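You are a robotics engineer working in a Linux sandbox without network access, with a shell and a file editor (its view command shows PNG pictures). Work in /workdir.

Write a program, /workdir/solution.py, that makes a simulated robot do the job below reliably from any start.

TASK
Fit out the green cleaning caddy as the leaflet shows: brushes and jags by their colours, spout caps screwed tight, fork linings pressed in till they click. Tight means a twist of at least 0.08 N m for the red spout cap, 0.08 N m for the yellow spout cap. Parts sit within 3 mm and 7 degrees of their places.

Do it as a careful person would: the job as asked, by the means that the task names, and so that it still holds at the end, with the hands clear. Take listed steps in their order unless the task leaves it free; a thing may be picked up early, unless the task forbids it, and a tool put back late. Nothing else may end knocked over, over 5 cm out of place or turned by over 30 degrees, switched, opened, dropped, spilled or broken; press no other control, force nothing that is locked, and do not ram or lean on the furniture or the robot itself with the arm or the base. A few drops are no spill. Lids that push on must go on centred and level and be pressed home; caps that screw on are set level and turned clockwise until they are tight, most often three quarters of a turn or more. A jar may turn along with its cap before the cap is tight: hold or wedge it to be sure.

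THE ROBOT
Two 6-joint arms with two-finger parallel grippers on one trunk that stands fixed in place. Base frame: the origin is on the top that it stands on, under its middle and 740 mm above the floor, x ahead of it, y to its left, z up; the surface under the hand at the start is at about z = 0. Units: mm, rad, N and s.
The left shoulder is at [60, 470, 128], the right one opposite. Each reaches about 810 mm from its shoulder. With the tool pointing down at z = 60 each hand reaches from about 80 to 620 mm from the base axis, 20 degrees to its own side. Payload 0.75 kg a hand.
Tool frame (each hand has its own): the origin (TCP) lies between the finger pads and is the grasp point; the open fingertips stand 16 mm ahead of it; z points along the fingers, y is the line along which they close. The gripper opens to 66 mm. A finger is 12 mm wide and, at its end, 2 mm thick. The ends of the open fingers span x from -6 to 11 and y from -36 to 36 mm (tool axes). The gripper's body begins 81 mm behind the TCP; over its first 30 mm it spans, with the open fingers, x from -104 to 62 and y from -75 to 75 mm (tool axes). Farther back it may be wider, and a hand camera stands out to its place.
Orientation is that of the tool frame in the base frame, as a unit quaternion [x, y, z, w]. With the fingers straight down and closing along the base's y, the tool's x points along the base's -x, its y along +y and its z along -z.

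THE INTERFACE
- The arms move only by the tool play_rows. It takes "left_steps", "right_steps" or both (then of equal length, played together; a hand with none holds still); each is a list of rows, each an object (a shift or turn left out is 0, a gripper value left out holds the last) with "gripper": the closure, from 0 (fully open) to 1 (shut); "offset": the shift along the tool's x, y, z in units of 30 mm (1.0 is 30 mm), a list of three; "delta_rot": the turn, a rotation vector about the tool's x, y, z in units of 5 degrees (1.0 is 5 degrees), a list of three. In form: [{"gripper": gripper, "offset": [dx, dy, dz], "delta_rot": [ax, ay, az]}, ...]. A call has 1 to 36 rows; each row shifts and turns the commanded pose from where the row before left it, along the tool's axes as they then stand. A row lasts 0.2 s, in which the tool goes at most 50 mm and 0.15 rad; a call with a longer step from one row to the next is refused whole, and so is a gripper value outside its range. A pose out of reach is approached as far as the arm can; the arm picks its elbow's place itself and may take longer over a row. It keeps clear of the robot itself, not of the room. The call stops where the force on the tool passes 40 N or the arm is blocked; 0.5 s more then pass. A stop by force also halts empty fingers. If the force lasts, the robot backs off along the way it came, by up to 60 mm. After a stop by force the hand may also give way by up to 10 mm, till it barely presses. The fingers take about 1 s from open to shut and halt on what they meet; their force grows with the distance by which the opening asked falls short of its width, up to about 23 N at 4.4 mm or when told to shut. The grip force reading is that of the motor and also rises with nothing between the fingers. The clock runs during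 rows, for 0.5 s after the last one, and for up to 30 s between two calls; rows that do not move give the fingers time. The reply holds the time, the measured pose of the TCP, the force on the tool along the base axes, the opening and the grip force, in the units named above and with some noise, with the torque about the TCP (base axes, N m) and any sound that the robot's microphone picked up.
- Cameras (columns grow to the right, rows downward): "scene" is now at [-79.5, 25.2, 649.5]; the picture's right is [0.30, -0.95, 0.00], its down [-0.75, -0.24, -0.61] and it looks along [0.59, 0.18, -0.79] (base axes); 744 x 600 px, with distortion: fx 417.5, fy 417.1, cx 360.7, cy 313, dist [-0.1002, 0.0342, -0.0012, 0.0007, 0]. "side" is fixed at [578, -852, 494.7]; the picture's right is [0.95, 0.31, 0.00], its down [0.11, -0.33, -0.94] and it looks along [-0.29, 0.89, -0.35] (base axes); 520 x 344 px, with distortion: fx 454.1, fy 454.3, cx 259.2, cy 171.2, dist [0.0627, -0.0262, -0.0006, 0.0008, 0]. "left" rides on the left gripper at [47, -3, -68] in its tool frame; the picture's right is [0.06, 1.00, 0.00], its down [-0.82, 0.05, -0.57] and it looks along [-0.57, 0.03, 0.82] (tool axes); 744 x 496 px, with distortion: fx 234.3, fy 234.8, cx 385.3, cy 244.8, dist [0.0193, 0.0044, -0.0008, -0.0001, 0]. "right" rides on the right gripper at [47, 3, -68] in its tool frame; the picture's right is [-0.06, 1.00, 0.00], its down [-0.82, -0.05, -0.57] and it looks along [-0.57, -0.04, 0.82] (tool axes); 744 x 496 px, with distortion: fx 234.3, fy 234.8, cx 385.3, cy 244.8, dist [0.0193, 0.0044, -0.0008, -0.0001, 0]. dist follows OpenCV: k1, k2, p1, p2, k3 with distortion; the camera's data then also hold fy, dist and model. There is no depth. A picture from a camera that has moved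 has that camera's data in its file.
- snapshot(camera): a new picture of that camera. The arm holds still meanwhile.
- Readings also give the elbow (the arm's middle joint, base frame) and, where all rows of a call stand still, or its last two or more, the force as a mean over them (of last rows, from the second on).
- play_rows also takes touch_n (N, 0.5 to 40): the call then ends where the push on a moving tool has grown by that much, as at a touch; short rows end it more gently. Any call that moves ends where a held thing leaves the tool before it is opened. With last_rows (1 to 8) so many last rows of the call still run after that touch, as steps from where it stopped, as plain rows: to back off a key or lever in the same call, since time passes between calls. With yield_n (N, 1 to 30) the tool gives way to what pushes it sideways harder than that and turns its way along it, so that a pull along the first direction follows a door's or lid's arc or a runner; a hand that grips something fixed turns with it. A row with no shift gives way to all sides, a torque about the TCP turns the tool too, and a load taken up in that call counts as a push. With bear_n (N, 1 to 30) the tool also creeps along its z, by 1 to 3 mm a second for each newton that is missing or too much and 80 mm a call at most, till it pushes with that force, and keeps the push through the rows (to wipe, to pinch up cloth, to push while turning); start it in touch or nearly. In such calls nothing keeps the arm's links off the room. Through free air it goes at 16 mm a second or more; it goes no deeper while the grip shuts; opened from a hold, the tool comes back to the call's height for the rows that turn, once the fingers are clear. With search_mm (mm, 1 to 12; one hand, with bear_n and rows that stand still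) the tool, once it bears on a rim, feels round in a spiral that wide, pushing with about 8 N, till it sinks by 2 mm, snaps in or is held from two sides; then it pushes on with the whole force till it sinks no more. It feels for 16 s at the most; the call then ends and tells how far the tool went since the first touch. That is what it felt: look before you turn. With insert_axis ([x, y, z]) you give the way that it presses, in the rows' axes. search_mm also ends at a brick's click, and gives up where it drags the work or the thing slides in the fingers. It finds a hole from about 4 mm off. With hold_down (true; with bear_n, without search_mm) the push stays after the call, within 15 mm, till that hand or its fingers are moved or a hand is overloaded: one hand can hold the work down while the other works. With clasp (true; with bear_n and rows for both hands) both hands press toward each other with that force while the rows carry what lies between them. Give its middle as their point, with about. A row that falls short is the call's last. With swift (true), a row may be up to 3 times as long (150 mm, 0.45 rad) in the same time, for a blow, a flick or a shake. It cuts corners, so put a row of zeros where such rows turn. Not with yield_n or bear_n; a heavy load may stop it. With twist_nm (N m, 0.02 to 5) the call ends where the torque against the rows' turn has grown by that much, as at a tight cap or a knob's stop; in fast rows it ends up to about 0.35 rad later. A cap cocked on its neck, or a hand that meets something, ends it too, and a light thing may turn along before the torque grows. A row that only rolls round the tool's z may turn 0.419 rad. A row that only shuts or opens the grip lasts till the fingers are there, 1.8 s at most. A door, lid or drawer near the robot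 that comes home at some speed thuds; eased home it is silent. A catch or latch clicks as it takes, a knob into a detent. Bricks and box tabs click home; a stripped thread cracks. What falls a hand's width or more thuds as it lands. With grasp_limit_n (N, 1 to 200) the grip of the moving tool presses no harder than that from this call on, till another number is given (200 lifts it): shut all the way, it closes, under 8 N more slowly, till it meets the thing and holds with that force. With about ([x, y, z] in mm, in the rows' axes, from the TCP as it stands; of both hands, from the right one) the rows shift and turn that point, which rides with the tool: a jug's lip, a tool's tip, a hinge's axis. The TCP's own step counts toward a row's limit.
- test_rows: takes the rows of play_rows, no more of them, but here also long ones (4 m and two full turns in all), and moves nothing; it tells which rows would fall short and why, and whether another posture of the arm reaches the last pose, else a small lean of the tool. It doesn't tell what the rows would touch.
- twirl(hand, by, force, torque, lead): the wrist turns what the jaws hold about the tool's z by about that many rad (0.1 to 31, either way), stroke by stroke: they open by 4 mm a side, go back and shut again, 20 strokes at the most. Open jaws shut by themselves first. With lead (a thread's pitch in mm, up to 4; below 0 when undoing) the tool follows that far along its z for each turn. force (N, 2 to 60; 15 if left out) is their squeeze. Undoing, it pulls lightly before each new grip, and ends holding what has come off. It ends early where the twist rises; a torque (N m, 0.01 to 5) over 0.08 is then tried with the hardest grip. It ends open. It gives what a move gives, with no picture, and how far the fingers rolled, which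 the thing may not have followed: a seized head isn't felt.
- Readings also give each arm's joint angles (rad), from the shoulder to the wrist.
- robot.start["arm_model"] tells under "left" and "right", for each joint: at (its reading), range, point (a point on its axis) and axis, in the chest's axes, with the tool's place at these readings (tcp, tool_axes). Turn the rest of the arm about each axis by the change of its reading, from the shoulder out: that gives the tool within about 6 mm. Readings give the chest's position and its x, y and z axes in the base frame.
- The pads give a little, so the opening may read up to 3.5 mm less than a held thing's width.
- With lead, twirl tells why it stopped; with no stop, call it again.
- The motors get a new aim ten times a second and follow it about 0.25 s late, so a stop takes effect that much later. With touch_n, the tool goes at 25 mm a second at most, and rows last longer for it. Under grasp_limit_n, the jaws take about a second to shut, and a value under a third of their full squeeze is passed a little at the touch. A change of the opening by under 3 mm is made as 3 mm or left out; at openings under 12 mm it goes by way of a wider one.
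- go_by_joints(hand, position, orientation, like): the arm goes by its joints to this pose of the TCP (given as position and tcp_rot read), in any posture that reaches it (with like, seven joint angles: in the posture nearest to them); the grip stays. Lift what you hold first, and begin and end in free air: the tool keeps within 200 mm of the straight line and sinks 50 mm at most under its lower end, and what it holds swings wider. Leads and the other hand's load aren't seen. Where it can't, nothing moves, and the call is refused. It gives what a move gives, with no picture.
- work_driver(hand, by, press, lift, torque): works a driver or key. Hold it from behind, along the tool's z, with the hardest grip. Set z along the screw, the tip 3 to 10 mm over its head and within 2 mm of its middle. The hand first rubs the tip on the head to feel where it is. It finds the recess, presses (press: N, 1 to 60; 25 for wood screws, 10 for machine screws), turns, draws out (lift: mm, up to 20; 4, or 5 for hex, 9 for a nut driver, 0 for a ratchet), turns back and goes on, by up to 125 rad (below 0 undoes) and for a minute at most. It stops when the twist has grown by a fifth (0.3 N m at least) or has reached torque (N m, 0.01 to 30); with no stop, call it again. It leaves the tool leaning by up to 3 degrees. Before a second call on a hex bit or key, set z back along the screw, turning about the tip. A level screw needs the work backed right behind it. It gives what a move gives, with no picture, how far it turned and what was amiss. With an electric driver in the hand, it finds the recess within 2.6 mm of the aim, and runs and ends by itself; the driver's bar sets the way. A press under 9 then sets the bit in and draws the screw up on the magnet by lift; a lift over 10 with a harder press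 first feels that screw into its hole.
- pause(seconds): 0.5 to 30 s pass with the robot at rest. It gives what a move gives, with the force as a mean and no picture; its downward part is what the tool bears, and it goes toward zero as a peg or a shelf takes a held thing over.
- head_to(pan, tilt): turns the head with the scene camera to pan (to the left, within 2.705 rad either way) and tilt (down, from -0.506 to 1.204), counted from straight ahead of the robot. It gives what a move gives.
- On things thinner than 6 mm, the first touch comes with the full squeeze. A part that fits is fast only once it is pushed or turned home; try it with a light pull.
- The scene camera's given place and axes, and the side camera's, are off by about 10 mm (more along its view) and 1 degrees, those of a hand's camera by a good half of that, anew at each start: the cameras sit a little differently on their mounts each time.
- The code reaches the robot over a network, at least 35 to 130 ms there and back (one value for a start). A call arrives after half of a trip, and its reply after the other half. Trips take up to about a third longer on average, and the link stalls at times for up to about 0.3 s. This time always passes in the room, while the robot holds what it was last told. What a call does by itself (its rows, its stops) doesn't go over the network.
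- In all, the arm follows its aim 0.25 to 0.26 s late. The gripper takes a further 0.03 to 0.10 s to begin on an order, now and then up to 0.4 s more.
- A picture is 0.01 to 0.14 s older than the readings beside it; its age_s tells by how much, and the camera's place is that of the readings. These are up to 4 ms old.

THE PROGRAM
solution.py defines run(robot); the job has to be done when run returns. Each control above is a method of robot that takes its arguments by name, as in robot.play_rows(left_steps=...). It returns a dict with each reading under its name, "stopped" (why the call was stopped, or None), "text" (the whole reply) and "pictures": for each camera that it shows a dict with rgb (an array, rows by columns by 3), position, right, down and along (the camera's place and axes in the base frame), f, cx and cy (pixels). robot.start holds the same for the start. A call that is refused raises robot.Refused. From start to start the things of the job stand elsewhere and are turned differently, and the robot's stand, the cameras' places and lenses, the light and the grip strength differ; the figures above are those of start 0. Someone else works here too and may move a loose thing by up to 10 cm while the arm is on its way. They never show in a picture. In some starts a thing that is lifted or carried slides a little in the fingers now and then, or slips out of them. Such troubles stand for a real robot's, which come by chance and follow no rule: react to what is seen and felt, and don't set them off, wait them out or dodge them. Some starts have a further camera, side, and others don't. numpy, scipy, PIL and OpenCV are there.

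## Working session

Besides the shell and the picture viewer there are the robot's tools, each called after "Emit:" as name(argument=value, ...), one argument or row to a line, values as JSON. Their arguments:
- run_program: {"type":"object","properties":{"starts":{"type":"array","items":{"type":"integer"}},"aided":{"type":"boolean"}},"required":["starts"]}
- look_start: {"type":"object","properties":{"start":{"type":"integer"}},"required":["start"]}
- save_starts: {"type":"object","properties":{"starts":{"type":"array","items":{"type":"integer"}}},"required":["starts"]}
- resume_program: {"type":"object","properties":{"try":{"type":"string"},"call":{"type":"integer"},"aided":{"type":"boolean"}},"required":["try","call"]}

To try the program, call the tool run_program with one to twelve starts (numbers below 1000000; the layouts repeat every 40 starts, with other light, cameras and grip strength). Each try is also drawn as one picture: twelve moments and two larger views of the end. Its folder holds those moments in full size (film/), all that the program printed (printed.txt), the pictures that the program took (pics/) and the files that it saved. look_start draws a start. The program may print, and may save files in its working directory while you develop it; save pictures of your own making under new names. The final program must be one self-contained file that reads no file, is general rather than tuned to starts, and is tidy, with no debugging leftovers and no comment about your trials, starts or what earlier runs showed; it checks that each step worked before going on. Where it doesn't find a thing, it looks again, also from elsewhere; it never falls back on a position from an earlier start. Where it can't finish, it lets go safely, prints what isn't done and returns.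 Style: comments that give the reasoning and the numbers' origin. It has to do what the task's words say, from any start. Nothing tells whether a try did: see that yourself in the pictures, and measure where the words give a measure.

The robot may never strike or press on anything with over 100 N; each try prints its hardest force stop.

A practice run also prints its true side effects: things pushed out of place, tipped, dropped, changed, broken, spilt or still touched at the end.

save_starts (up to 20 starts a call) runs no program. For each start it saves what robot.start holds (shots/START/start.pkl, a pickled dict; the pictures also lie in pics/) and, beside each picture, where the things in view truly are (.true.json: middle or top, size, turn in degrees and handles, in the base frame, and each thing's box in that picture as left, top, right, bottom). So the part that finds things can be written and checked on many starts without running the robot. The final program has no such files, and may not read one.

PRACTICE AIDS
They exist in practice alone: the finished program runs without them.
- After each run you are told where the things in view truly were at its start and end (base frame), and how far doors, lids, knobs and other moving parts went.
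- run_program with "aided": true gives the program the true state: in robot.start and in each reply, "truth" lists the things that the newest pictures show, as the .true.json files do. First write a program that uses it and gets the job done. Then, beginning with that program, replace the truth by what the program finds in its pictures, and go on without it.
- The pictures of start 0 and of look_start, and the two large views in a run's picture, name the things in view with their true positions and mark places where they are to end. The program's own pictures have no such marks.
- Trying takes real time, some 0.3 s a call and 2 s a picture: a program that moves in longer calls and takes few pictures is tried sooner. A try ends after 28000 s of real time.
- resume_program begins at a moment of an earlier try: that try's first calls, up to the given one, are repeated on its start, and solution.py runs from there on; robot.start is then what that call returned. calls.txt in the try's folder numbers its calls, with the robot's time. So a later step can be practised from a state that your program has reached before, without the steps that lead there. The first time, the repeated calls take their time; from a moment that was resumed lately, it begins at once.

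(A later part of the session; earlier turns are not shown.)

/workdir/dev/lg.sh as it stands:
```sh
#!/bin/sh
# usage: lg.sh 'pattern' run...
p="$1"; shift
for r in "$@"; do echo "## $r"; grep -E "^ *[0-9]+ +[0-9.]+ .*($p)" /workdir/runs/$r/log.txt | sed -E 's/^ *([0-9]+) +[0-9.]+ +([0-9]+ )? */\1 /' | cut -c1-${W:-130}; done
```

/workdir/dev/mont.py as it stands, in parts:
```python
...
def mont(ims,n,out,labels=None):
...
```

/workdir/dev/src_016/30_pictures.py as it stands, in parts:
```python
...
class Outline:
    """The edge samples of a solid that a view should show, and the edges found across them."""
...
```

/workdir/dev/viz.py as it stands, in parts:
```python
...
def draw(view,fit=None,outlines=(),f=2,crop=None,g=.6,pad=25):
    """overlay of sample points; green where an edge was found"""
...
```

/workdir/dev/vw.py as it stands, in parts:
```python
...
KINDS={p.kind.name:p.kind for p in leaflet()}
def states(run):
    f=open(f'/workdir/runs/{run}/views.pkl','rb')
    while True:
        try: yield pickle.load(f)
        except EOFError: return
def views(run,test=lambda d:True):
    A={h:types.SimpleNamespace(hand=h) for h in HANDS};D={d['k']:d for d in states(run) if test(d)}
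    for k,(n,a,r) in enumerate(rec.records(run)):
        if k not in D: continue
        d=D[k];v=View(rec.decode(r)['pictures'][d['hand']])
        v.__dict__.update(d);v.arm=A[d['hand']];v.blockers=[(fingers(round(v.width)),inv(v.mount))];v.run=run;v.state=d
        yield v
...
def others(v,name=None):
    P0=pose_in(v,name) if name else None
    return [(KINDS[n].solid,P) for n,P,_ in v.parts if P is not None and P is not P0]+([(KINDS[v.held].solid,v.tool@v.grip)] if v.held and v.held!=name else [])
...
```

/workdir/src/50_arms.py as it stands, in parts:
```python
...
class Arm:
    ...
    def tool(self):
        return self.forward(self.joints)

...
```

Emit:
run_program(
  starts=[0,1,2,3,4,5,6,7,8,9],
  aided=true,
)

```text
start 0: the program ran to its end; ended at 1200 s after 917 calls; force stops 0; side effects: none; picture: runs/017_start0/film.png
truly, at the start (base frame, mm): caddy fork middle [445.0, 425.0, 85.0], turned -90.0 degrees; caddy fork middle [445.0, 495.0, 85.0], turned -90.0 degrees; three colour tip block middle [227.0, 493.0, 32.0], turned -166.0 degrees; red bore brush middle [455.0, 162.0, 56.0], turned -90.0 degrees; yellow bore brush middle [455.0, 330.0, 56.0], turned -90.0 degrees; blue bore brush middle [455.0, 106.0, 56.0], turned -90.0 degrees; red patch jag middle [455.0, 50.0, 47.0], turned -90.0 degrees; yellow patch jag middle [455.0, 218.0, 47.0], turned -90.0 degrees; blue patch jag middle [455.0, 274.0, 47.0], turned -90.0 degrees; square solvent bottle middle [231.0, -71.0, 55.0], turned -107.0 degrees; square oil bottle middle [475.0, -184.0, 52.0], turned -140.0 degrees; patch tin middle [171.0, 110.0, 21.0], turned 17.0 degrees; wooden rod handle middle [410.0, -205.0, 71.0], turned -90.0 degrees; brass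 rod guide middle [533.0, -136.0, 15.0], turned -124.0 degrees; orange fork lining middle [455.0, 580.0, 34.0], turned -90.0 degrees; orange fork lining middle [370.0, 580.0, 34.0], turned -90.0 degrees
truly, at the end (base frame, mm): caddy fork middle [311.0, 351.0, 90.0], turned -90.0 degrees; caddy fork middle [311.0, 28.0, 90.0], turned -90.0 degrees; three colour tip block middle [278.0, 264.0, 42.0], turned -90.0 degrees; red bore brush middle [293.0, 299.0, 86.0], turned 167.0 degrees; yellow bore brush middle [292.0, 264.0, 86.0], turned 9.0 degrees; blue bore brush middle [292.0, 229.0, 86.0], turned 108.0 degrees; red patch jag middle [263.0, 299.0, 77.0], turned -170.0 degrees; yellow patch jag middle [262.0, 264.0, 77.0], turned 38.0 degrees; blue patch jag middle [263.0, 229.0, 77.0], turned -144.0 degrees; square solvent bottle middle [348.0, 150.0, 61.0], turned 1.0 degrees; square oil bottle middle [104.0, 3.0, 17.0], turned -93.0 degrees; patch tin middle [274.0, 161.0, 43.0], turned -126.0 degrees; wooden rod handle middle [352.0, 295.0, 75.0], turned -74.0 degrees; brass rod guide middle [353.0, 235.0, 57.0], turned -111.0 degrees; orange fork lining middle [311.0, 28.0, 142.0], turned 90.0 degrees; orange fork lining middle [311.0, 351.0, 142.0], turned -90.0 degrees
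Not done: ['oil bottle', 'yellow cap']

start 1: the program ran to its end; ended at 985 s after 709 calls; force stops 0; side effects: none; picture: runs/017_start1/film.png
truly, at the start (base frame, mm): caddy fork middle [445.0, 425.0, 85.0], turned -90.0 degrees; caddy fork middle [445.0, 495.0, 85.0], turned -90.0 degrees; three colour tip block middle [271.0, 579.0, 32.0], turned 8.0 degrees; red bore brush middle [455.0, 162.0, 56.0], turned -90.0 degrees; yellow bore brush middle [455.0, 330.0, 56.0], turned -90.0 degrees; blue bore brush middle [455.0, 106.0, 56.0], turned -90.0 degrees; red patch jag middle [455.0, 50.0, 47.0], turned -90.0 degrees; yellow patch jag middle [455.0, 218.0, 47.0], turned -90.0 degrees; blue patch jag middle [455.0, 274.0, 47.0], turned -90.0 degrees; square solvent bottle middle [446.0, -69.0, 55.0], turned 20.0 degrees; square oil bottle middle [600.0, -129.0, 17.0], turned -8.0 degrees; patch tin middle [209.0, -72.0, 27.0], turned -18.0 degrees; wooden rod handle middle [410.0, -205.0, 71.0], turned -90.0 degrees; brass rod guide middle [326.0, -163.0, 27.0], turned -84.0 degrees; orange fork lining middle [488.0, 573.0, 25.0], turned 41.0 degrees; orange fork lining middle [383.0, 561.0, 25.0], turned 103.0 degrees
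truly, at the end (base frame, mm): caddy fork middle [311.0, 352.0, 90.0], turned 90.0 degrees; caddy fork middle [310.0, 28.0, 90.0], turned -90.0 degrees; three colour tip block middle [271.0, 579.0, 32.0], turned 8.0 degrees; red bore brush middle [455.0, 162.0, 56.0], turned -90.0 degrees; yellow bore brush middle [455.0, 330.0, 56.0], turned -90.0 degrees; blue bore brush middle [455.0, 106.0, 56.0], turned -90.0 degrees; red patch jag middle [455.0, 50.0, 47.0], turned -90.0 degrees; yellow patch jag middle [455.0, 218.0, 47.0], turned -90.0 degrees; blue patch jag middle [455.0, 274.0, 47.0], turned -90.0 degrees; square solvent bottle middle [348.0, 150.0, 61.0], turned 89.0 degrees; square oil bottle middle [600.0, -129.0, 17.0], turned -8.0 degrees; patch tin middle [273.0, 161.0, 43.0], turned 63.0 degrees; wooden rod handle middle [353.0, 294.0, 75.0], turned 11.0 degrees; brass rod guide middle [352.0, 235.0, 57.0], turned 172.0 degrees; orange fork lining middle [310.0, 28.0, 142.0], turned 90.0 degrees; orange fork lining middle [311.0, 352.0, 142.0], turned 90.0 degrees
Not done: ['tip block', 'red jag', 'yellow jag', 'blue jag', 'red brush', 'yellow brush', 'blue brush', 'oil bottle', 'yellow cap']

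start 2: the program ran to its end; ended at 951 s after 830 calls; force stops 0; side effects: none; picture: runs/017_start2/film.png
truly, at the start (base frame, mm): caddy fork middle [445.0, 425.0, 85.0], turned -90.0 degrees; caddy fork middle [445.0, 495.0, 85.0], turned -90.0 degrees; three colour tip block middle [250.0, 522.0, 32.0], turned -25.0 degrees; red bore brush middle [455.0, 162.0, 56.0], turned -90.0 degrees; yellow bore brush middle [455.0, 330.0, 56.0], turned -90.0 degrees; blue bore brush middle [455.0, 106.0, 56.0], turned -90.0 degrees; red patch jag middle [455.0, 50.0, 47.0], turned -90.0 degrees; yellow patch jag middle [455.0, 218.0, 47.0], turned -90.0 degrees; blue patch jag middle [455.0, 274.0, 47.0], turned -90.0 degrees; square solvent bottle middle [480.0, -13.0, 55.0], turned 94.0 degrees; square oil bottle middle [196.0, -91.0, 52.0], turned 173.0 degrees; patch tin middle [476.0, -163.0, 27.0], turned 45.0 degrees; wooden rod handle middle [410.0, -205.0, 71.0], turned -90.0 degrees; brass rod guide middle [206.0, 27.0, 27.0], turned -168.0 degrees; orange fork lining middle [514.0, 559.0, 22.0], turned 0.0 degrees; orange fork lining middle [351.0, 520.0, 25.0], turned 138.0 degrees
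truly, at the end (base frame, mm): caddy fork middle [445.0, 425.0, 85.0], turned -90.0 degrees; caddy fork middle [445.0, 495.0, 85.0], turned -90.0 degrees; three colour tip block middle [278.0, 264.0, 42.0], turned -91.0 degrees; red bore brush middle [293.0, 299.0, 86.0], turned 150.0 degrees; yellow bore brush middle [293.0, 264.0, 86.0], turned 48.0 degrees; blue bore brush middle [293.0, 229.0, 86.0], turned 103.0 degrees; red patch jag middle [264.0, 299.0, 77.0], turned -136.0 degrees; yellow patch jag middle [263.0, 265.0, 77.0], turned -33.0 degrees; blue patch jag middle [262.0, 230.0, 77.0], turned 109.0 degrees; square solvent bottle middle [348.0, 150.0, 61.0], turned 0.0 degrees; square oil bottle middle [280.0, 87.0, 58.0], turned 90.0 degrees; patch tin middle [274.0, 161.0, 43.0], turned 22.0 degrees; wooden rod handle middle [352.0, 294.0, 75.0], turned 150.0 degrees; brass rod guide middle [352.0, 235.0, 57.0], turned -157.0 degrees; orange fork lining middle [515.0, 559.0, 22.0], turned 0.0 degrees; orange fork lining middle [351.0, 520.0, 25.0], turned 140.0 degrees
Not done: ['yellow cap', 'left fork', 'right fork', 'left lining', 'right lining']

start 3: the program ran to its end; ended at 1170 s after 1068 calls; force stops 0; side effects: none; picture: runs/017_start3/film.png
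truly, at the start (base frame, mm): caddy fork middle [445.0, 475.0, 85.0], turned -90.0 degrees; caddy fork middle [445.0, 545.0, 85.0], turned -90.0 degrees; three colour tip block middle [222.0, 614.0, 32.0], turned 111.0 degrees; red bore brush middle [455.0, 212.0, 56.0], turned -90.0 degrees; yellow bore brush middle [455.0, 380.0, 56.0], turned -90.0 degrees; blue bore brush middle [455.0, 156.0, 56.0], turned -90.0 degrees; red patch jag middle [455.0, 100.0, 47.0], turned -90.0 degrees; yellow patch jag middle [455.0, 268.0, 47.0], turned -90.0 degrees; blue patch jag middle [455.0, 324.0, 47.0], turned -90.0 degrees; square solvent bottle middle [101.0, 160.0, 22.0], turned -106.0 degrees; square oil bottle middle [566.0, -51.0, 17.0], turned 64.0 degrees; patch tin middle [211.0, -109.0, 27.0], turned 84.0 degrees; wooden rod handle middle [410.0, -155.0, 71.0], turned -90.0 degrees; brass rod guide middle [500.0, -60.0, 27.0], turned 0.0 degrees; orange fork lining middle [404.0, 642.0, 25.0], turned 112.0 degrees; orange fork lining middle [334.0, 571.0, 25.0], turned -7.0 degrees
truly, at the end (base frame, mm): caddy fork middle [310.0, 402.0, 90.0], turned -90.0 degrees; caddy fork middle [310.0, 77.0, 90.0], turned -90.0 degrees; three colour tip block middle [278.0, 314.0, 42.0], turned -90.0 degrees; red bore brush middle [293.0, 349.0, 86.0], turned 39.0 degrees; yellow bore brush middle [293.0, 315.0, 86.0], turned 46.0 degrees; blue bore brush middle [455.0, 156.0, 56.0], turned -90.0 degrees; red patch jag middle [264.0, 349.0, 77.0], turned 177.0 degrees; yellow patch jag middle [264.0, 314.0, 77.0], turned -150.0 degrees; blue patch jag middle [264.0, 279.0, 77.0], turned 58.0 degrees; square solvent bottle middle [101.0, 160.0, 22.0], turned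 -106.0 degrees; square oil bottle middle [652.0, -54.0, 17.0], turned 41.0 degrees; patch tin middle [274.0, 212.0, 43.0], turned -112.0 degrees; wooden rod handle middle [352.0, 345.0, 75.0], turned -5.0 degrees; brass rod guide middle [352.0, 284.0, 57.0], turned 157.0 degrees; orange fork lining middle [404.0, 642.0, 25.0], turned 118.0 degrees; orange fork lining middle [335.0, 573.0, 25.0], turned -9.0 degrees
Not done: ['blue brush', 'solvent bottle', 'oil bottle', 'red cap', 'yellow cap', 'left lining', 'right lining']

start 4: the program ran to its end; ended at 1663 s after 1239 calls; force stops 0; side effects: none; picture: runs/017_start4/film.png
truly, at the start (base frame, mm): caddy fork middle [445.0, 425.0, 85.0], turned -90.0 degrees; caddy fork middle [445.0, 495.0, 85.0], turned -90.0 degrees; three colour tip block middle [327.0, 444.0, 32.0], turned -113.0 degrees; red bore brush middle [455.0, 162.0, 56.0], turned -90.0 degrees; yellow bore brush middle [455.0, 330.0, 56.0], turned -90.0 degrees; blue bore brush middle [455.0, 106.0, 56.0], turned -90.0 degrees; red patch jag middle [455.0, 50.0, 47.0], turned -90.0 degrees; yellow patch jag middle [455.0, 218.0, 47.0], turned -90.0 degrees; blue patch jag middle [455.0, 274.0, 47.0], turned -90.0 degrees; square solvent bottle middle [468.0, -175.0, 55.0], turned -76.0 degrees; square oil bottle middle [527.0, -52.0, 40.0], turned -173.0 degrees; patch tin middle [208.0, -161.0, 27.0], turned 114.0 degrees; wooden rod handle middle [410.0, -205.0, 71.0], turned -90.0 degrees; brass rod guide middle [393.0, -55.0, 27.0], turned 171.0 degrees; orange fork lining middle [475.0, 573.0, 25.0], turned 100.0 degrees; orange fork lining middle [364.0, 559.0, 25.0], turned 86.0 degrees
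truly, at the end (base frame, mm): caddy fork middle [309.0, 346.0, 90.0], turned -88.0 degrees; caddy fork middle [320.0, 22.0, 90.0], turned 92.0 degrees; three colour tip block middle [280.0, 257.0, 42.0], turned -88.0 degrees; red bore brush middle [294.0, 292.0, 86.0], turned 120.0 degrees; yellow bore brush middle [296.0, 257.0, 86.0], turned -60.0 degrees; blue bore brush middle [297.0, 222.0, 86.0], turned 110.0 degrees; red patch jag middle [265.0, 291.0, 77.0], turned -172.0 degrees; yellow patch jag middle [266.0, 257.0, 77.0], turned 35.0 degrees; blue patch jag middle [267.0, 221.0, 77.0], turned -123.0 degrees; square solvent bottle middle [353.0, 145.0, 61.0], turned 91.0 degrees; square oil bottle middle [325.0, 90.0, 59.0], turned -79.0 degrees; patch tin middle [278.0, 154.0, 43.0], turned -129.0 degrees; wooden rod handle middle [352.0, 290.0, 75.0], turned -71.0 degrees; brass rod guide middle [354.0, 230.0, 57.0], turned -130.0 degrees; orange fork lining middle [320.0, 22.0, 142.0], turned -88.0 degrees; orange fork lining middle [309.0, 346.0, 142.0], turned -87.0 degrees
Not done: ['yellow cap']

start 5: the program ran to its end; ended at 1598 s after 1077 calls; force stops 0; side effects: none; picture: runs/017_start5/film.png
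truly, at the start (base frame, mm): caddy fork middle [445.0, 425.0, 85.0], turned -90.0 degrees; caddy fork middle [445.0, 495.0, 85.0], turned -90.0 degrees; three colour tip block middle [168.0, 181.0, 28.0], turned -114.0 degrees; red bore brush middle [455.0, 162.0, 56.0], turned -90.0 degrees; yellow bore brush middle [455.0, 330.0, 56.0], turned -90.0 degrees; blue bore brush middle [455.0, 106.0, 56.0], turned -90.0 degrees; red patch jag middle [455.0, 50.0, 47.0], turned -90.0 degrees; yellow patch jag middle [455.0, 218.0, 47.0], turned -90.0 degrees; blue patch jag middle [455.0, 274.0, 47.0], turned -90.0 degrees; square solvent bottle middle [442.0, -20.0, 55.0], turned -54.0 degrees; square oil bottle middle [261.0, -75.0, 52.0], turned 44.0 degrees; patch tin middle [167.0, 2.0, 15.0], turned -84.0 degrees; wooden rod handle middle [410.0, -205.0, 71.0], turned -90.0 degrees; brass rod guide middle [369.0, -185.0, 27.0], turned -149.0 degrees; orange fork lining middle [475.0, 592.0, 25.0], turned -48.0 degrees; orange fork lining middle [328.0, 599.0, 25.0], turned 111.0 degrees
truly, at the end (base frame, mm): caddy fork middle [310.0, 351.0, 90.0], turned -90.0 degrees; caddy fork middle [310.0, 27.0, 90.0], turned 90.0 degrees; three colour tip block middle [278.0, 264.0, 42.0], turned -90.0 degrees; red bore brush middle [293.0, 298.0, 86.0], turned 118.0 degrees; yellow bore brush middle [293.0, 264.0, 86.0], turned 24.0 degrees; blue bore brush middle [293.0, 228.0, 86.0], turned 105.0 degrees; red patch jag middle [264.0, 299.0, 77.0], turned 29.0 degrees; yellow patch jag middle [264.0, 264.0, 77.0], turned 121.0 degrees; blue patch jag middle [264.0, 229.0, 77.0], turned -116.0 degrees; square solvent bottle middle [348.0, 149.0, 61.0], turned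 -179.0 degrees; square oil bottle middle [280.0, 88.0, 58.0], turned -1.0 degrees; patch tin middle [274.0, 161.0, 43.0], turned 69.0 degrees; wooden rod handle middle [353.0, 295.0, 75.0], turned -79.0 degrees; brass rod guide middle [353.0, 235.0, 57.0], turned -15.0 degrees; orange fork lining middle [475.0, 592.0, 25.0], turned -56.0 degrees; orange fork lining middle [310.0, 351.0, 142.0], turned -90.0 degrees
Not done: ['right lining']

start 6: the program ran to its end; ended at 1379 s after 1003 calls; force stops 0; side effects: none; picture: runs/017_start6/film.png
truly, at the start (base frame, mm): caddy fork middle [445.0, 425.0, 85.0], turned -90.0 degrees; caddy fork middle [445.0, 495.0, 85.0], turned -90.0 degrees; three colour tip block middle [310.0, 449.0, 32.0], turned -114.0 degrees; red bore brush middle [455.0, 162.0, 56.0], turned -90.0 degrees; yellow bore brush middle [455.0, 330.0, 56.0], turned -90.0 degrees; blue bore brush middle [455.0, 106.0, 56.0], turned -90.0 degrees; red patch jag middle [455.0, 50.0, 47.0], turned -90.0 degrees; yellow patch jag middle [455.0, 218.0, 47.0], turned -90.0 degrees; blue patch jag middle [455.0, 274.0, 47.0], turned -90.0 degrees; square solvent bottle middle [552.0, -127.0, 43.0], turned 163.0 degrees; square oil bottle middle [319.0, -212.0, 52.0], turned -107.0 degrees; patch tin middle [197.0, -83.0, 27.0], turned -153.0 degrees; wooden rod handle middle [410.0, -205.0, 71.0], turned -90.0 degrees; brass rod guide middle [413.0, 70.0, 27.0], turned 150.0 degrees; orange fork lining middle [455.0, 580.0, 34.0], turned -90.0 degrees; orange fork lining middle [392.0, 542.0, 25.0], turned -115.0 degrees
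truly, at the end (base frame, mm): caddy fork middle [311.0, 351.0, 90.0], turned -90.0 degrees; caddy fork middle [310.0, 27.0, 90.0], turned -90.0 degrees; three colour tip block middle [280.0, 264.0, 42.0], turned -90.0 degrees; red bore brush middle [295.0, 298.0, 86.0], turned -88.0 degrees; yellow bore brush middle [295.0, 263.0, 86.0], turned 32.0 degrees; blue bore brush middle [295.0, 229.0, 86.0], turned 109.0 degrees; red patch jag middle [265.0, 298.0, 77.0], turned -91.0 degrees; yellow patch jag middle [264.0, 263.0, 77.0], turned 56.0 degrees; blue patch jag middle [265.0, 228.0, 77.0], turned 37.0 degrees; square solvent bottle middle [349.0, 149.0, 61.0], turned -89.0 degrees; square oil bottle middle [281.0, 87.0, 58.0], turned -2.0 degrees; patch tin middle [274.0, 162.0, 43.0], turned -20.0 degrees; wooden rod handle middle [353.0, 295.0, 75.0], turned -75.0 degrees; brass rod guide middle [353.0, 234.0, 57.0], turned 157.0 degrees; orange fork lining middle [310.0, 27.0, 142.0], turned 90.0 degrees; orange fork lining middle [311.0, 351.0, 142.0], turned -90.0 degrees
Not done: []

start 7: the program ran to its end; ended at 1092 s after 862 calls; force stops 0; side effects: none; picture: runs/017_start7/film.png
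truly, at the start (base frame, mm): caddy fork middle [445.0, 425.0, 85.0], turned -90.0 degrees; caddy fork middle [445.0, 495.0, 85.0], turned -90.0 degrees; three colour tip block middle [231.0, 508.0, 32.0], turned 123.0 degrees; red bore brush middle [455.0, 162.0, 56.0], turned -90.0 degrees; yellow bore brush middle [455.0, 330.0, 56.0], turned -90.0 degrees; blue bore brush middle [455.0, 106.0, 56.0], turned -90.0 degrees; red patch jag middle [455.0, 50.0, 47.0], turned -90.0 degrees; yellow patch jag middle [455.0, 218.0, 47.0], turned -90.0 degrees; blue patch jag middle [455.0, 274.0, 47.0], turned -90.0 degrees; square solvent bottle middle [390.0, -45.0, 55.0], turned 0.0 degrees; square oil bottle middle [584.0, -133.0, 17.0], turned -106.0 degrees; patch tin middle [172.0, -130.0, 21.0], turned 33.0 degrees; wooden rod handle middle [410.0, -205.0, 71.0], turned -90.0 degrees; brass rod guide middle [255.0, -182.0, 27.0], turned -105.0 degrees; orange fork lining middle [456.0, 609.0, 25.0], turned 76.0 degrees; orange fork lining middle [369.0, 537.0, 25.0], turned 72.0 degrees
truly, at the end (base frame, mm): caddy fork middle [310.0, 352.0, 90.0], turned -90.0 degrees; caddy fork middle [310.0, 28.0, 90.0], turned 90.0 degrees; three colour tip block middle [279.0, 265.0, 42.0], turned -90.0 degrees; red bore brush middle [294.0, 300.0, 86.0], turned -85.0 degrees; yellow bore brush middle [294.0, 265.0, 86.0], turned 20.0 degrees; blue bore brush middle [294.0, 231.0, 86.0], turned 112.0 degrees; red patch jag middle [265.0, 300.0, 77.0], turned -103.0 degrees; yellow patch jag middle [264.0, 265.0, 77.0], turned 118.0 degrees; blue patch jag middle [264.0, 231.0, 77.0], turned 50.0 degrees; square solvent bottle middle [348.0, 150.0, 61.0], turned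 180.0 degrees; square oil bottle middle [584.0, -133.0, 17.0], turned -106.0 degrees; patch tin middle [275.0, 161.0, 43.0], turned -80.0 degrees; wooden rod handle middle [352.0, 295.0, 75.0], turned -72.0 degrees; brass rod guide middle [352.0, 235.0, 57.0], turned -23.0 degrees; orange fork lining middle [297.0, 538.0, 25.0], turned -50.0 degrees; orange fork lining middle [310.0, 352.0, 142.0], turned 90.0 degrees
Not done: ['oil bottle', 'yellow cap', 'right lining']

start 8: the program ran to its end; ended at 1159 s after 810 calls; force stops 0; side effects: caddy fork1 is still touched; picture: runs/017_start8/film.png
truly, at the start (base frame, mm): caddy fork middle [445.0, 475.0, 85.0], turned -90.0 degrees; caddy fork middle [445.0, 545.0, 85.0], turned -90.0 degrees; three colour tip block middle [203.0, 587.0, 32.0], turned 54.0 degrees; red bore brush middle [455.0, 212.0, 56.0], turned -90.0 degrees; yellow bore brush middle [455.0, 380.0, 56.0], turned -90.0 degrees; blue bore brush middle [455.0, 156.0, 56.0], turned -90.0 degrees; red patch jag middle [455.0, 100.0, 47.0], turned -90.0 degrees; yellow patch jag middle [455.0, 268.0, 47.0], turned -90.0 degrees; blue patch jag middle [455.0, 324.0, 47.0], turned -90.0 degrees; square solvent bottle middle [317.0, -53.0, 55.0], turned 39.0 degrees; square oil bottle middle [209.0, -30.0, 52.0], turned 177.0 degrees; patch tin middle [166.0, 41.0, 15.0], turned -29.0 degrees; wooden rod handle middle [410.0, -155.0, 71.0], turned -90.0 degrees; brass rod guide middle [339.0, -158.0, 27.0], turned 180.0 degrees; orange fork lining middle [480.0, 652.0, 25.0], turned 44.0 degrees; orange fork lining middle [370.0, 630.0, 34.0], turned -90.0 degrees
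truly, at the end (base frame, mm): caddy fork middle [310.0, 402.0, 90.0], turned -90.0 degrees; caddy fork middle [305.0, 401.0, 243.0], turned -89.0 degrees; three colour tip block middle [278.0, 316.0, 42.0], turned -90.0 degrees; red bore brush middle [293.0, 351.0, 86.0], turned 103.0 degrees; yellow bore brush middle [293.0, 316.0, 86.0], turned 43.0 degrees; blue bore brush middle [293.0, 280.0, 86.0], turned -28.0 degrees; red patch jag middle [263.0, 351.0, 77.0], turned 122.0 degrees; yellow patch jag middle [263.0, 316.0, 77.0], turned 47.0 degrees; blue patch jag middle [263.0, 280.0, 77.0], turned -116.0 degrees; square solvent bottle middle [348.0, 200.0, 61.0], turned 91.0 degrees; square oil bottle middle [279.0, 138.0, 58.0], turned 178.0 degrees; patch tin middle [274.0, 213.0, 43.0], turned 12.0 degrees; wooden rod handle middle [352.0, 345.0, 75.0], turned 81.0 degrees; brass rod guide middle [352.0, 285.0, 57.0], turned -97.0 degrees; orange fork lining middle [480.0, 652.0, 25.0], turned 45.0 degrees; orange fork lining middle [370.0, 630.0, 34.0], turned -90.0 degrees
Not done: ['right fork', 'left lining', 'right lining']

start 9: the program ran to its end; ended at 1299 s after 1003 calls; force stops 0; side effects: none; picture: runs/017_start9/film.png
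truly, at the start (base frame, mm): caddy fork middle [445.0, 425.0, 85.0], turned -90.0 degrees; caddy fork middle [445.0, 495.0, 85.0], turned -90.0 degrees; three colour tip block middle [314.0, 512.0, 32.0], turned -17.0 degrees; red bore brush middle [455.0, 162.0, 56.0], turned -90.0 degrees; yellow bore brush middle [455.0, 330.0, 56.0], turned -90.0 degrees; blue bore brush middle [455.0, 106.0, 56.0], turned -90.0 degrees; red patch jag middle [455.0, 50.0, 47.0], turned -90.0 degrees; yellow patch jag middle [455.0, 218.0, 47.0], turned -90.0 degrees; blue patch jag middle [455.0, 274.0, 47.0], turned -90.0 degrees; square solvent bottle middle [443.0, -14.0, 55.0], turned 71.0 degrees; square oil bottle middle [403.0, -150.0, 52.0], turned 162.0 degrees; patch tin middle [172.0, 67.0, 21.0], turned 54.0 degrees; wooden rod handle middle [410.0, -205.0, 71.0], turned -90.0 degrees; brass rod guide middle [232.0, -42.0, 27.0], turned 38.0 degrees; orange fork lining middle [455.0, 580.0, 34.0], turned -90.0 degrees; orange fork lining middle [370.0, 580.0, 34.0], turned -90.0 degrees
truly, at the end (base frame, mm): caddy fork middle [310.0, 351.0, 90.0], turned -90.0 degrees; caddy fork middle [311.0, 28.0, 90.0], turned -90.0 degrees; three colour tip block middle [278.0, 266.0, 42.0], turned -90.0 degrees; red bore brush middle [292.0, 300.0, 86.0], turned -76.0 degrees; yellow bore brush middle [292.0, 266.0, 86.0], turned 60.0 degrees; blue bore brush middle [292.0, 231.0, 86.0], turned 118.0 degrees; red patch jag middle [263.0, 301.0, 77.0], turned 150.0 degrees; yellow patch jag middle [263.0, 265.0, 77.0], turned 27.0 degrees; blue patch jag middle [263.0, 231.0, 77.0], turned 37.0 degrees; square solvent bottle middle [348.0, 150.0, 61.0], turned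 -88.0 degrees; square oil bottle middle [280.0, 88.0, 58.0], turned 90.0 degrees; patch tin middle [273.0, 161.0, 43.0], turned -82.0 degrees; wooden rod handle middle [352.0, 295.0, 75.0], turned -82.0 degrees; brass rod guide middle [352.0, 235.0, 57.0], turned 113.0 degrees; orange fork lining middle [311.0, 28.0, 142.0], turned 90.0 degrees; orange fork lining middle [310.0, 351.0, 142.0], turned -90.0 degrees
Not done: ['yellow cap']
```

```bash
cd /workdir; cp -r src dev/src_017; cat > dev/sb.sh <<'E'
#!/bin/sh
# setbacks of a batch, with repeats counted
for r in /workdir/runs/$1_start*; do printf "%s: " "${r##*start}"; grep -E "SETBACK|CRASH|hindrance|nudge" $r/log.txt | sed -E 's/^ *([0-9]+) +[0-9.]+ +([0-9]+ )? *(SETBACK )?(the )?/\1 /' | awk '{k=$1;$1="";if($0==p){c++}else{if(p!="")printf "%s%s%s; ",pk,p,(c>1?" x" c:"");p=$0;pk=k;c=1}}END{if(p!="")printf "%s%s%s",pk,p,(c>1?" x" c:"");print ""}' | cut -c1-${W:-900}; done
E
chmod +x dev/sb.sh; dev/sb.sh 017
```

```text
0: 165 brass guide slipped out of the fingers; 569 oil bottle slipped out of the fingers; 574 oil bottle can't be gripped where it lies x9
1: 74 tip block can't be gripped where it lies x5; 117 patch tin is no longer where it was; 192 solvent bottle does not sit in its place; 229 oil bottle can't be gripped where it lies x5; 700 tip block can't be gripped where it lies x5; 700 oil bottle can't be gripped where it lies x5
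2: 454 solvent bottle does not sit in its place; 644 yellow cap can't be gripped where it lies x5; 682 arm can't go that way x70
3: 135 tip block is no longer where it was; 151 tip block has moved; 157 tip block is no longer where it was x2; 318 tip block does not sit in its place; 359 brass guide does not sit in its place; 429 solvent bottle can't be gripped where it lies x5; 433 oil bottle can't be gripped where it lies x5; 568 fingers did not close on the fork lining as they should x10; 892 blue brush is no longer where it was x5; 924 solvent bottle can't be gripped where it lies x5; 924 oil bottle can't be gripped where it lies x5; 936 fingers did not close on the fork lining as they should x10
4: 153 patch tin is no longer where it was; 460 solvent bottle does not sit in its place; 511 fingers did not get round the oil bottle; 737 yellow cap can't be gripped where it lies x5; 1164 yellow cap does not sit in its place; 1223 yellow cap does not get tight; 1227 yellow cap is no longer where it was; 1231 yellow cap can't be gripped where it lies x2
5: 77 tip block is no longer where it was; 446 solvent bottle does not sit in its place; 638 red cap does not go in; 1068 fork lining can't be gripped where it lies x10
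6: 452 solvent bottle does not sit in its place
7: 199 fingers did not close on the red jag as they should; 440 oil bottle can't be gripped where it lies x5; 670 fingers did not close on the fork lining as they should; 773 there is no clear way x3; 778 arm can't go that way x38
8: 112 brass guide is no longer where it was; 802 right fork does not go in; 802 there is nowhere to put the fork x55
9: 424 solvent bottle does not sit in its place; 633 yellow cap can't be gripped where it lies x5; 932 yellow cap is no longer where it was; 994 there is no clear way x4
```

```bash
cd /workdir; W=170 dev/lg.sh 'inspect' 017_start1 017_start2 017_start3 017_start5 | awk '{$1=$1};1' | grep -vE "inspect 0.[6-9]. \[-?[01]\.. -?[01]\.. -?[012]\.. \| -?[012]\.. -?[012]\.. " ; sed -n '/^ *67[0-9] /,/^ *686 /p' runs/017_start2/log.txt | cut -c1-260 | head -24
```

```text
## 017_start1
192 inspect 0.60 [9.0 -0.2 1.3 | 0.0 -9.7 0.0] (349.8,149.8,61.7 t9.7 a179 y0.0) err 0.8,-0.2,0.7 t0
578 inspect 0.94 [3.2 0.2 -2.1 | -0.1 -1.1 0.5] (313.2,352.0,138.9 t1.1 a-168 y0.1) err 2.2,0.0,-3.1 t0
698 inspect 0.96 [4.2 -0.1 -2.3 | 0.1 -2.4 -0.6] (312.9,28.0,138.7 t1.6 a-178 y-0.1) err 2.9,0.0,-3.3 t0
## 017_start2
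377 inspect 0.82 [1.4 -1.2 3.7 | 0.9 1.7 -0.3] (295.5,262.5,88.8 t2.0 a-30 y150.2) err 2.5,-1.5,2.8 t0
454 inspect 0.54 [0.5 7.6 -0.2 | 7.7 -0.1 -0.4] (348.4,151.9,60.4 t7.7 a-90 y89.6) err 0.4,1.9,-0.6 t0
491 inspect 0.72 [-1.2 -1.1 -3.1 | -0.4 2.0 -0.1] (348.4,149.2,57.9 t2.1 a10 y-0.1) err -0.6,0.2,-3.1 t0
614 inspect 0.94 [-1.3 0.6 2.1 | 4.6 -0.3 -30.2] (347.3,148.8,116.1 t4.2 a-95 y-134.9)
## 017_start3
318 inspect 0.46 [-0.1 -0.0 9.2 | -8.4 0.1 0.5] (278.0,317.9,51.0 t8.4 a89 y0.5) err -1.0,16.9,-2.0 t13
359 inspect 0.88 [0.3 -4.7 0.5 | -1.6 0.0 -5.2] (352.3,280.7,57.5 t1.6 a87 y84.4) err -0.7,-3.3,0.5 t0
511 inspect 0.85 [-3.8 0.1 0.3 | -0.1 1.5 0.1] (308.0,402.2,90.3 t1.5 a5 y0.1) err -2.0,0.2,0.3 t0
## 017_start5
150 inspect 0.88 [-0.2 -1.7 0.2 | -3.1 1.3 -7.0] (352.2,234.1,57.1 t3.3 a63 y68.3) err -0.8,-0.9,0.1 t0
406 inspect 0.83 [1.2 -1.4 3.7 | 0.7 2.1 -1.5] (295.2,227.5,88.8 t2.3 a-23 y148.9) err 2.2,-1.5,2.8 t0
446 inspect 0.61 [-0.2 9.6 1.6 | 10.2 -0.1 -1.1] (347.7,152.0,61.9 t10.2 a-91 y88.9) err 0.7,2.0,0.9 t0
690 inspect 0.94 [0.1 0.3 1.2 | 2.7 -3.9 10.3] (348.7,150.7,116.2 t3.3 a-150 y-139.2)
940 inspect 0.78 [-0.3 -2.5 -0.3 | -0.8 -0.1 -0.1] (309.7,26.5,89.8 t0.8 a93 y179.9) err -0.3,-0.5,-0.2 t0
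 670  871.6    50     feel r0.0 level 10.3 [-0.72  1.06  9.84] [0.8 0.2 0.8]
 671  872.5    50     feel r0.0 level 7.4 [-0.05  1.02  7.7 ] [-1.4  1.1  2.1]
 672  873.5    50     feel r0.0 level 5.7 [-0.37  0.81  3.74] [-1.8  0.5 -0.5]
 673  874.4    50     feel r0.0 level 2.2 [-0.43  0.79  2.97] [ 0.5 -0.3  0.4]
 674  875.8    50     feel r1.0 level 0.6 [-1.39  0.61  0.99] [ 4.4 -1.5 -0.3]
 675  876.7    50     feel r0.0 level -2.9 [-1.52  0.45  0.63] [ 0.7  0.7 11.9]
 676  878.1    50     feel r1.0 level -0.9 [-1.79  0.61  0.76] [-5.1  0.1  5.2]
 676  878.1    50   down True [-1.8 0.6 0.8 | -0.0 0.3 -0.0] [-5.1  0.1  5.2]
 678  879.8    50   released [0.3 -0.0 -0.0 | 0.0 0.1 0.2]
 681  881.8    50   trim 0.88 333 [ 0.8  -0.6   0.06] [-0.    0.11  0.31] 0.02
 681  881.8    50   inspect 0.85 [0.8 -0.1 -0.0 | -0.0 -0.3 -1.5] (352.5,294.9,75.0 t0.3 a178 y-166.1) err 0.5,0.9,-0.0 t0
 681  881.8    50 ===== left fork
 682  881.8    50 SHORT left hand would fall short: row 4, 5, 6 (row 4: joint 5 at its end (1 is at the shoulder); short by 11.0 mm and 0.0 rad; no clear posture reaches the last pose from here; it does with the tool turned by [0.07, -0.244, 0.0] rad about the
 682  881.8    50 SETBACK the arm can't go that way
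 684  882.8    50 SHORT left hand would fall short: row 4, 5, 6 (row 4: joint 5 at its end (1 is at the shoulder); short by 11.0 mm and 0.0 rad; no clear posture reaches the last pose from here; it does with the tool turned by [0.07, -0.244, 0.0] rad about the
 684  882.8    50 SETBACK the arm can't go that way
 686  883.6    50 SHORT left hand would fall short: row 4, 5, 6 (row 4: joint 5 at its end (1 is at the shoulder); short by 11.0 mm and 0.0 rad; no clear posture reaches the last pose from here; it does with the tool turned by [0.07, -0.244, 0.0] rad about the
```

```bash
cd /workdir; W=170 dev/lg.sh 'twirl|=====.*cap' 017_start0 017_start1 017_start2 017_start4 017_start5 017_start6 | grep -v "twirl 5.0" | sed 's/the twist at the wrist rose to the torque asked for//' | grep -v STOP
```

```text
## 017_start0
574 ===== red cap
631 twirl 4.99 3 [-0.5 -0.3 -2.1 | -0.2 0.1 -105.7] [0.08, 0.06, 0.02] 40.5 
637 twirl 4.99 3 [-0.2 -0.2 -0.5 | -0.6 0.4 -105.7] [0.03, 0.07, 0.03] 41.5 
645 twirl 3.46 4 [-0.7 -0.9 -1.5 | -0.4 -0.2 -16.3] [-0.06, -0.01, -0.02] 40.5 
650 twirl 0.47 2 [-1.4 -0.7 0.2 | -0.2 0.0 -32.7] [-0.05, -0.02, 0.02] 41.1 
## 017_start1
229 ===== red cap
308 twirl 4.99 3 [-2.8 1.0 -5.2 | -0.1 -0.8 -105.1] [-0.06, -0.02, 0.04] 61.2 
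312 twirl 4.99 3 [-2.3 0.7 -1.5 | -0.3 0.3 -105.5] [-0.07, -0.02, 0.01] 40.6 
320 twirl 3.63 5 [-1.0 -0.3 -0.5 | 0.6 -0.0 28.9] [0.0, 0.03, -0.01] 41.0 
324 twirl 0.98 2 [-0.6 0.9 0.2 | -0.2 0.0 -60.3] [-0.07, 0.01, 0.04] 41.3 
## 017_start2
544 ===== red cap
623 twirl 4.99 3 [-2.2 -1.3 -4.8 | -0.1 -0.2 -104.7] [0.07, 0.04, -0.01] 60.5 
628 twirl 4.99 3 [0.1 -0.4 -5.3 | 0.3 -0.6 -112.5] [-0.02, 0.06, 0.03] 60.9 
636 twirl 2.76 3 [1.1 0.8 -1.2 | 0.3 0.1 -99.4] [-0.07, -0.04, -0.01] 39.8 
641 twirl 0.00 2 [-0.5 -0.0 -0.6 | 0.0 -0.1 -8.7] [-0.04, 0.01, 0.0] 39.8 
644 ===== yellow cap
736 ===== yellow cap
## 017_start4
593 ===== red cap
715 twirl 4.99 3 [-0.8 -1.8 -2.2 | 0.3 -0.4 -105.4] [0.03, 0.06, -0.01] 60.6 
721 twirl 4.99 3 [-1.9 -0.9 -0.7 | -0.4 -0.2 -104.9] [-0.08, -0.07, 0.0] 41.2 
729 twirl 2.93 4 [0.6 -1.7 -0.3 | -1.0 -0.9 4.2] [-0.02, 0.01, 0.0] 40.6 
734 twirl 0.44 2 [-0.0 -2.3 0.3 | -0.4 -0.3 -25.7] [-0.02, 0.01, 0.01] 40.9 
737 ===== yellow cap
1090 ===== yellow cap
1212 twirl 3.82 3 [7.2 -3.4 32.4 | -0.1 -0.2 -129.6] [-0.06, -0.07, 0.0] 65.5 
1220 twirl 3.68 4 [7.3 -7.9 13.0 | -1.5 -0.4 -33.5] [0.08, -0.02, -0.01] 8.4 
## 017_start5
521 ===== red cap
698 twirl 4.99 3 [-0.4 -0.2 -0.7 | -0.1 -0.4 -105.4] [-0.09, -0.04, 0.01] 40.5 
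703 twirl 4.99 3 [0.3 2.1 -2.4 | -0.4 -0.2 -105.5] [0.0, 0.07, 0.0] 41.2 
707 twirl 3.16 4 [-0.0 -1.0 0.3 | 0.2 0.0 -3.4] [-0.09, 0.03, -0.01] 39.6 
711 twirl 0.96 2 [-1.0 0.9 0.5 | -0.4 0.7 1.2] [-0.05, -0.09, 0.01] 40.7 
714 ===== yellow cap
767 twirl 4.99 3 [1.0 1.6 -0.1 | -0.7 -0.1 -105.6] [-0.09, -0.13, 0.01] 40.5 
773 twirl 4.99 5 [1.5 2.5 -6.5 | -0.4 -0.5 -86.0] [0.0, 0.02, -0.01] 65.5 
779 twirl 3.35 5 [0.1 0.6 -6.3 | -0.9 -0.5 21.6] [-0.11, -0.03, -0.03] 61.9 
786 twirl 4.99 3 [-0.3 0.2 -0.2 | -0.3 -0.5 -104.6] [-0.04, -0.03, 0.01] 41.4 
794 twirl 0.44 2 [0.2 -0.3 0.1 | -0.2 -0.2 -26.6] [-0.03, -0.06, -0.04] 40.9 
802 twirl 4.99 3 [-0.2 -2.8 3.1 | 0.3 -0.2 -104.4] [0.13, 0.09, 0.02] 40.5 
810 twirl 0.44 2 [0.0 0.2 0.4 | -0.0 -0.0 -27.4] [-0.06, -0.07, -0.02] 40.9 
814 twirl 0.54 2 [-0.0 -0.3 0.3 | -0.3 0.1 -31.9] [-0.07, -0.06, 0.0] 41.2 
## 017_start6
565 ===== red cap
638 twirl 4.99 3 [-0.2 -2.3 -2.9 | 0.3 0.6 -105.0] [0.06, -0.01, -0.03] 41.0 
644 twirl 4.99 3 [1.7 -1.7 -1.1 | 0.1 -0.5 -105.6] [0.06, 0.04, -0.02] 40.3 
651 twirl 3.04 4 [-0.8 -1.1 -1.3 | -0.1 -0.2 -3.3] [0.0, 0.0, -0.01] 41.4 
655 twirl 0.35 2 [-0.7 -1.0 -0.5 | -0.3 -0.1 -26.3] [-0.03, -0.07, 0.03] 41.0 
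658 ===== yellow cap
710 twirl 4.99 3 [1.2 -1.5 -0.8 | 0.5 0.3 -105.5] [0.1, 0.07, 0.05] 41.0 
716 twirl 4.99 3 [2.3 -0.8 -0.9 | 0.3 -0.3 -105.7] [0.03, 0.04, 0.0] 40.3 
722 twirl 2.93 4 [-0.3 1.2 -4.2 | -0.6 0.4 10.2] [-0.04, 0.01, -0.01] 65.9 
726 twirl 0.79 2 [0.5 -0.8 0.7 | 0.1 -0.3 -47.3] [-0.03, 0.02, -0.04] 41.4 
```

```bash
cd /workdir/dev; cat > g3.py <<'E'
"""usage: g3.py 0171:192 ... overlay of all known parts; optional goal overlay"""
from vw import *
ims=[];L=[];z=float(os.environ.get('Z',1));n=int(os.environ.get('N',2));W=int(os.environ.get('PW',1200))
for a in sys.argv[1:]:
    run,ks=a.split(':');ks=list(map(int,ks.split(',')));run=run[:3]+'_start'+run[3:]
    have=[d['k'] for d in states(run)];ks=[max(h for h in have if h<=k) for k in ks]
    for v in views(run,lambda d:d['k'] in ks):
        o=[Outline(v,KINDS[v.held].solid,v.tool@v.grip)] if v.held else []
        o+=[Outline(v,KINDS[nm].solid,P,[t for t in others(v) if t[1] is not P],150) for nm,P,pl in v.parts if P is not None]
        w,h=W/n/z,W/1.5/n/z;cy=248 if z<1 else 190
        ims.append(draw(v,outlines=o,f=z,crop=(372-w/2,cy-h/2,372+w/2,cy+h/2),g=.55));L.append('%s %d'%(run[:3]+run[9:],v.k))
mont(ims,n,'a',L)
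E
W=150 ./lg.sh 'pick|confirm|together|shut|SETBACK|at part' 017_start3 | sed -n '/^55[0-9]/,/^57[0-9]/p' | head -12;  W=150 ./lg.sh 'pick|shut|SETBACK|carry|grip|down' 017_start8 | sed -n '/^7[2-9][0-9]/,/^802/p' | head -30; Z=0.8 N=3 python3 g3.py 0171:192 0172:454 0173:567 0178:790 0177:669 0173:318
```

```text
555 pick fork lining left 5.7 (340.0,576.8,31.5 t30.4 a-164 y16.2) (0, 0, 21) 66.0
559 confirm fork lining 0.97 (333.6,571.3,22.4 t89.3 a16 y-103.7) err -0.4,0.3,-2.6 t90
559 together 3 0.94 (333.6,571.3,23.5 t88.8 a16 y-106.2) err -0.4,0.3,-1.5 t90
559 pick fork lining left 5.0 (339.9,575.8,30.6 t31.2 a-164 y16.3) (0, 0, 21) 66.0
564 at part [0.4 -0.1 1.2 | -0.1 0.0 0.2]
565 confirm fork lining 0.94 (333.4,571.4,23.2 t88.7 a16 y-107.8) err -0.6,0.4,-1.8 t90
565 together 3 0.94 (333.3,571.4,23.3 t88.1 a16 y-105.7) err -0.7,0.4,-1.7 t90
567 shut 46.7 of 50.2 [0.1 0.2 0.6 | -0.6 0.2 -0.4]
568 SETBACK the fingers did not close on the fork lining as they should
570 pick fork lining left 8.1 (339.6,575.8,30.2 t31.9 a-165 y16.1) (0, 0, 21) 66.0
721 shut 15.3 of 16.0 [1.9 -0.5 -0.0 | -0.4 -1.0 0.0]
723 carry True (309.8,79.8,20.1 t0.0 a0 y-0.1) (315.5,79.7,119.1 t14.0 a179 y-0.1)
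726 grip 0.78 0.80 [-0.2 0.1 0.1 | -0.1 0.1 0.0] [-1.3 -0.0 0.8 | 0.1 -1.3 0.1]
742 down False [-2.9 0.9 39.6 | -0.8 -0.4 0.3] [-2.5  4.2  1.8]
745 grip 0.77 0.83 [-0.8 0.0 0.2 | 0.2 -1.5 -0.3] [-1.4 -0.1 0.6 | 0.4 -3.3 -0.0]
761 down False [-2.0 0.7 39.9 | -0.7 -0.5 0.2] [-2.6  3.7  1.6]
764 grip 0.74 0.81 [-0.9 0.0 0.2 | 0.2 -2.7 -0.3] [-1.3 -0.0 0.5 | 0.5 -4.3 -0.1]
780 down False [-1.9 0.5 39.0 | -0.7 -0.4 0.2] [-3.2  4.3  1.8]
783 grip 0.72 0.79 [-2.2 0.1 0.6 | 0.1 -3.8 -0.3] [-1.0 -0.0 0.2 | 0.4 -5.6 -0.2]
800 down False [-1.2 0.8 37.9 | -0.6 -0.5 0.5] [-2.6  4.3  3.1]
802 SETBACK the right fork does not go in
```

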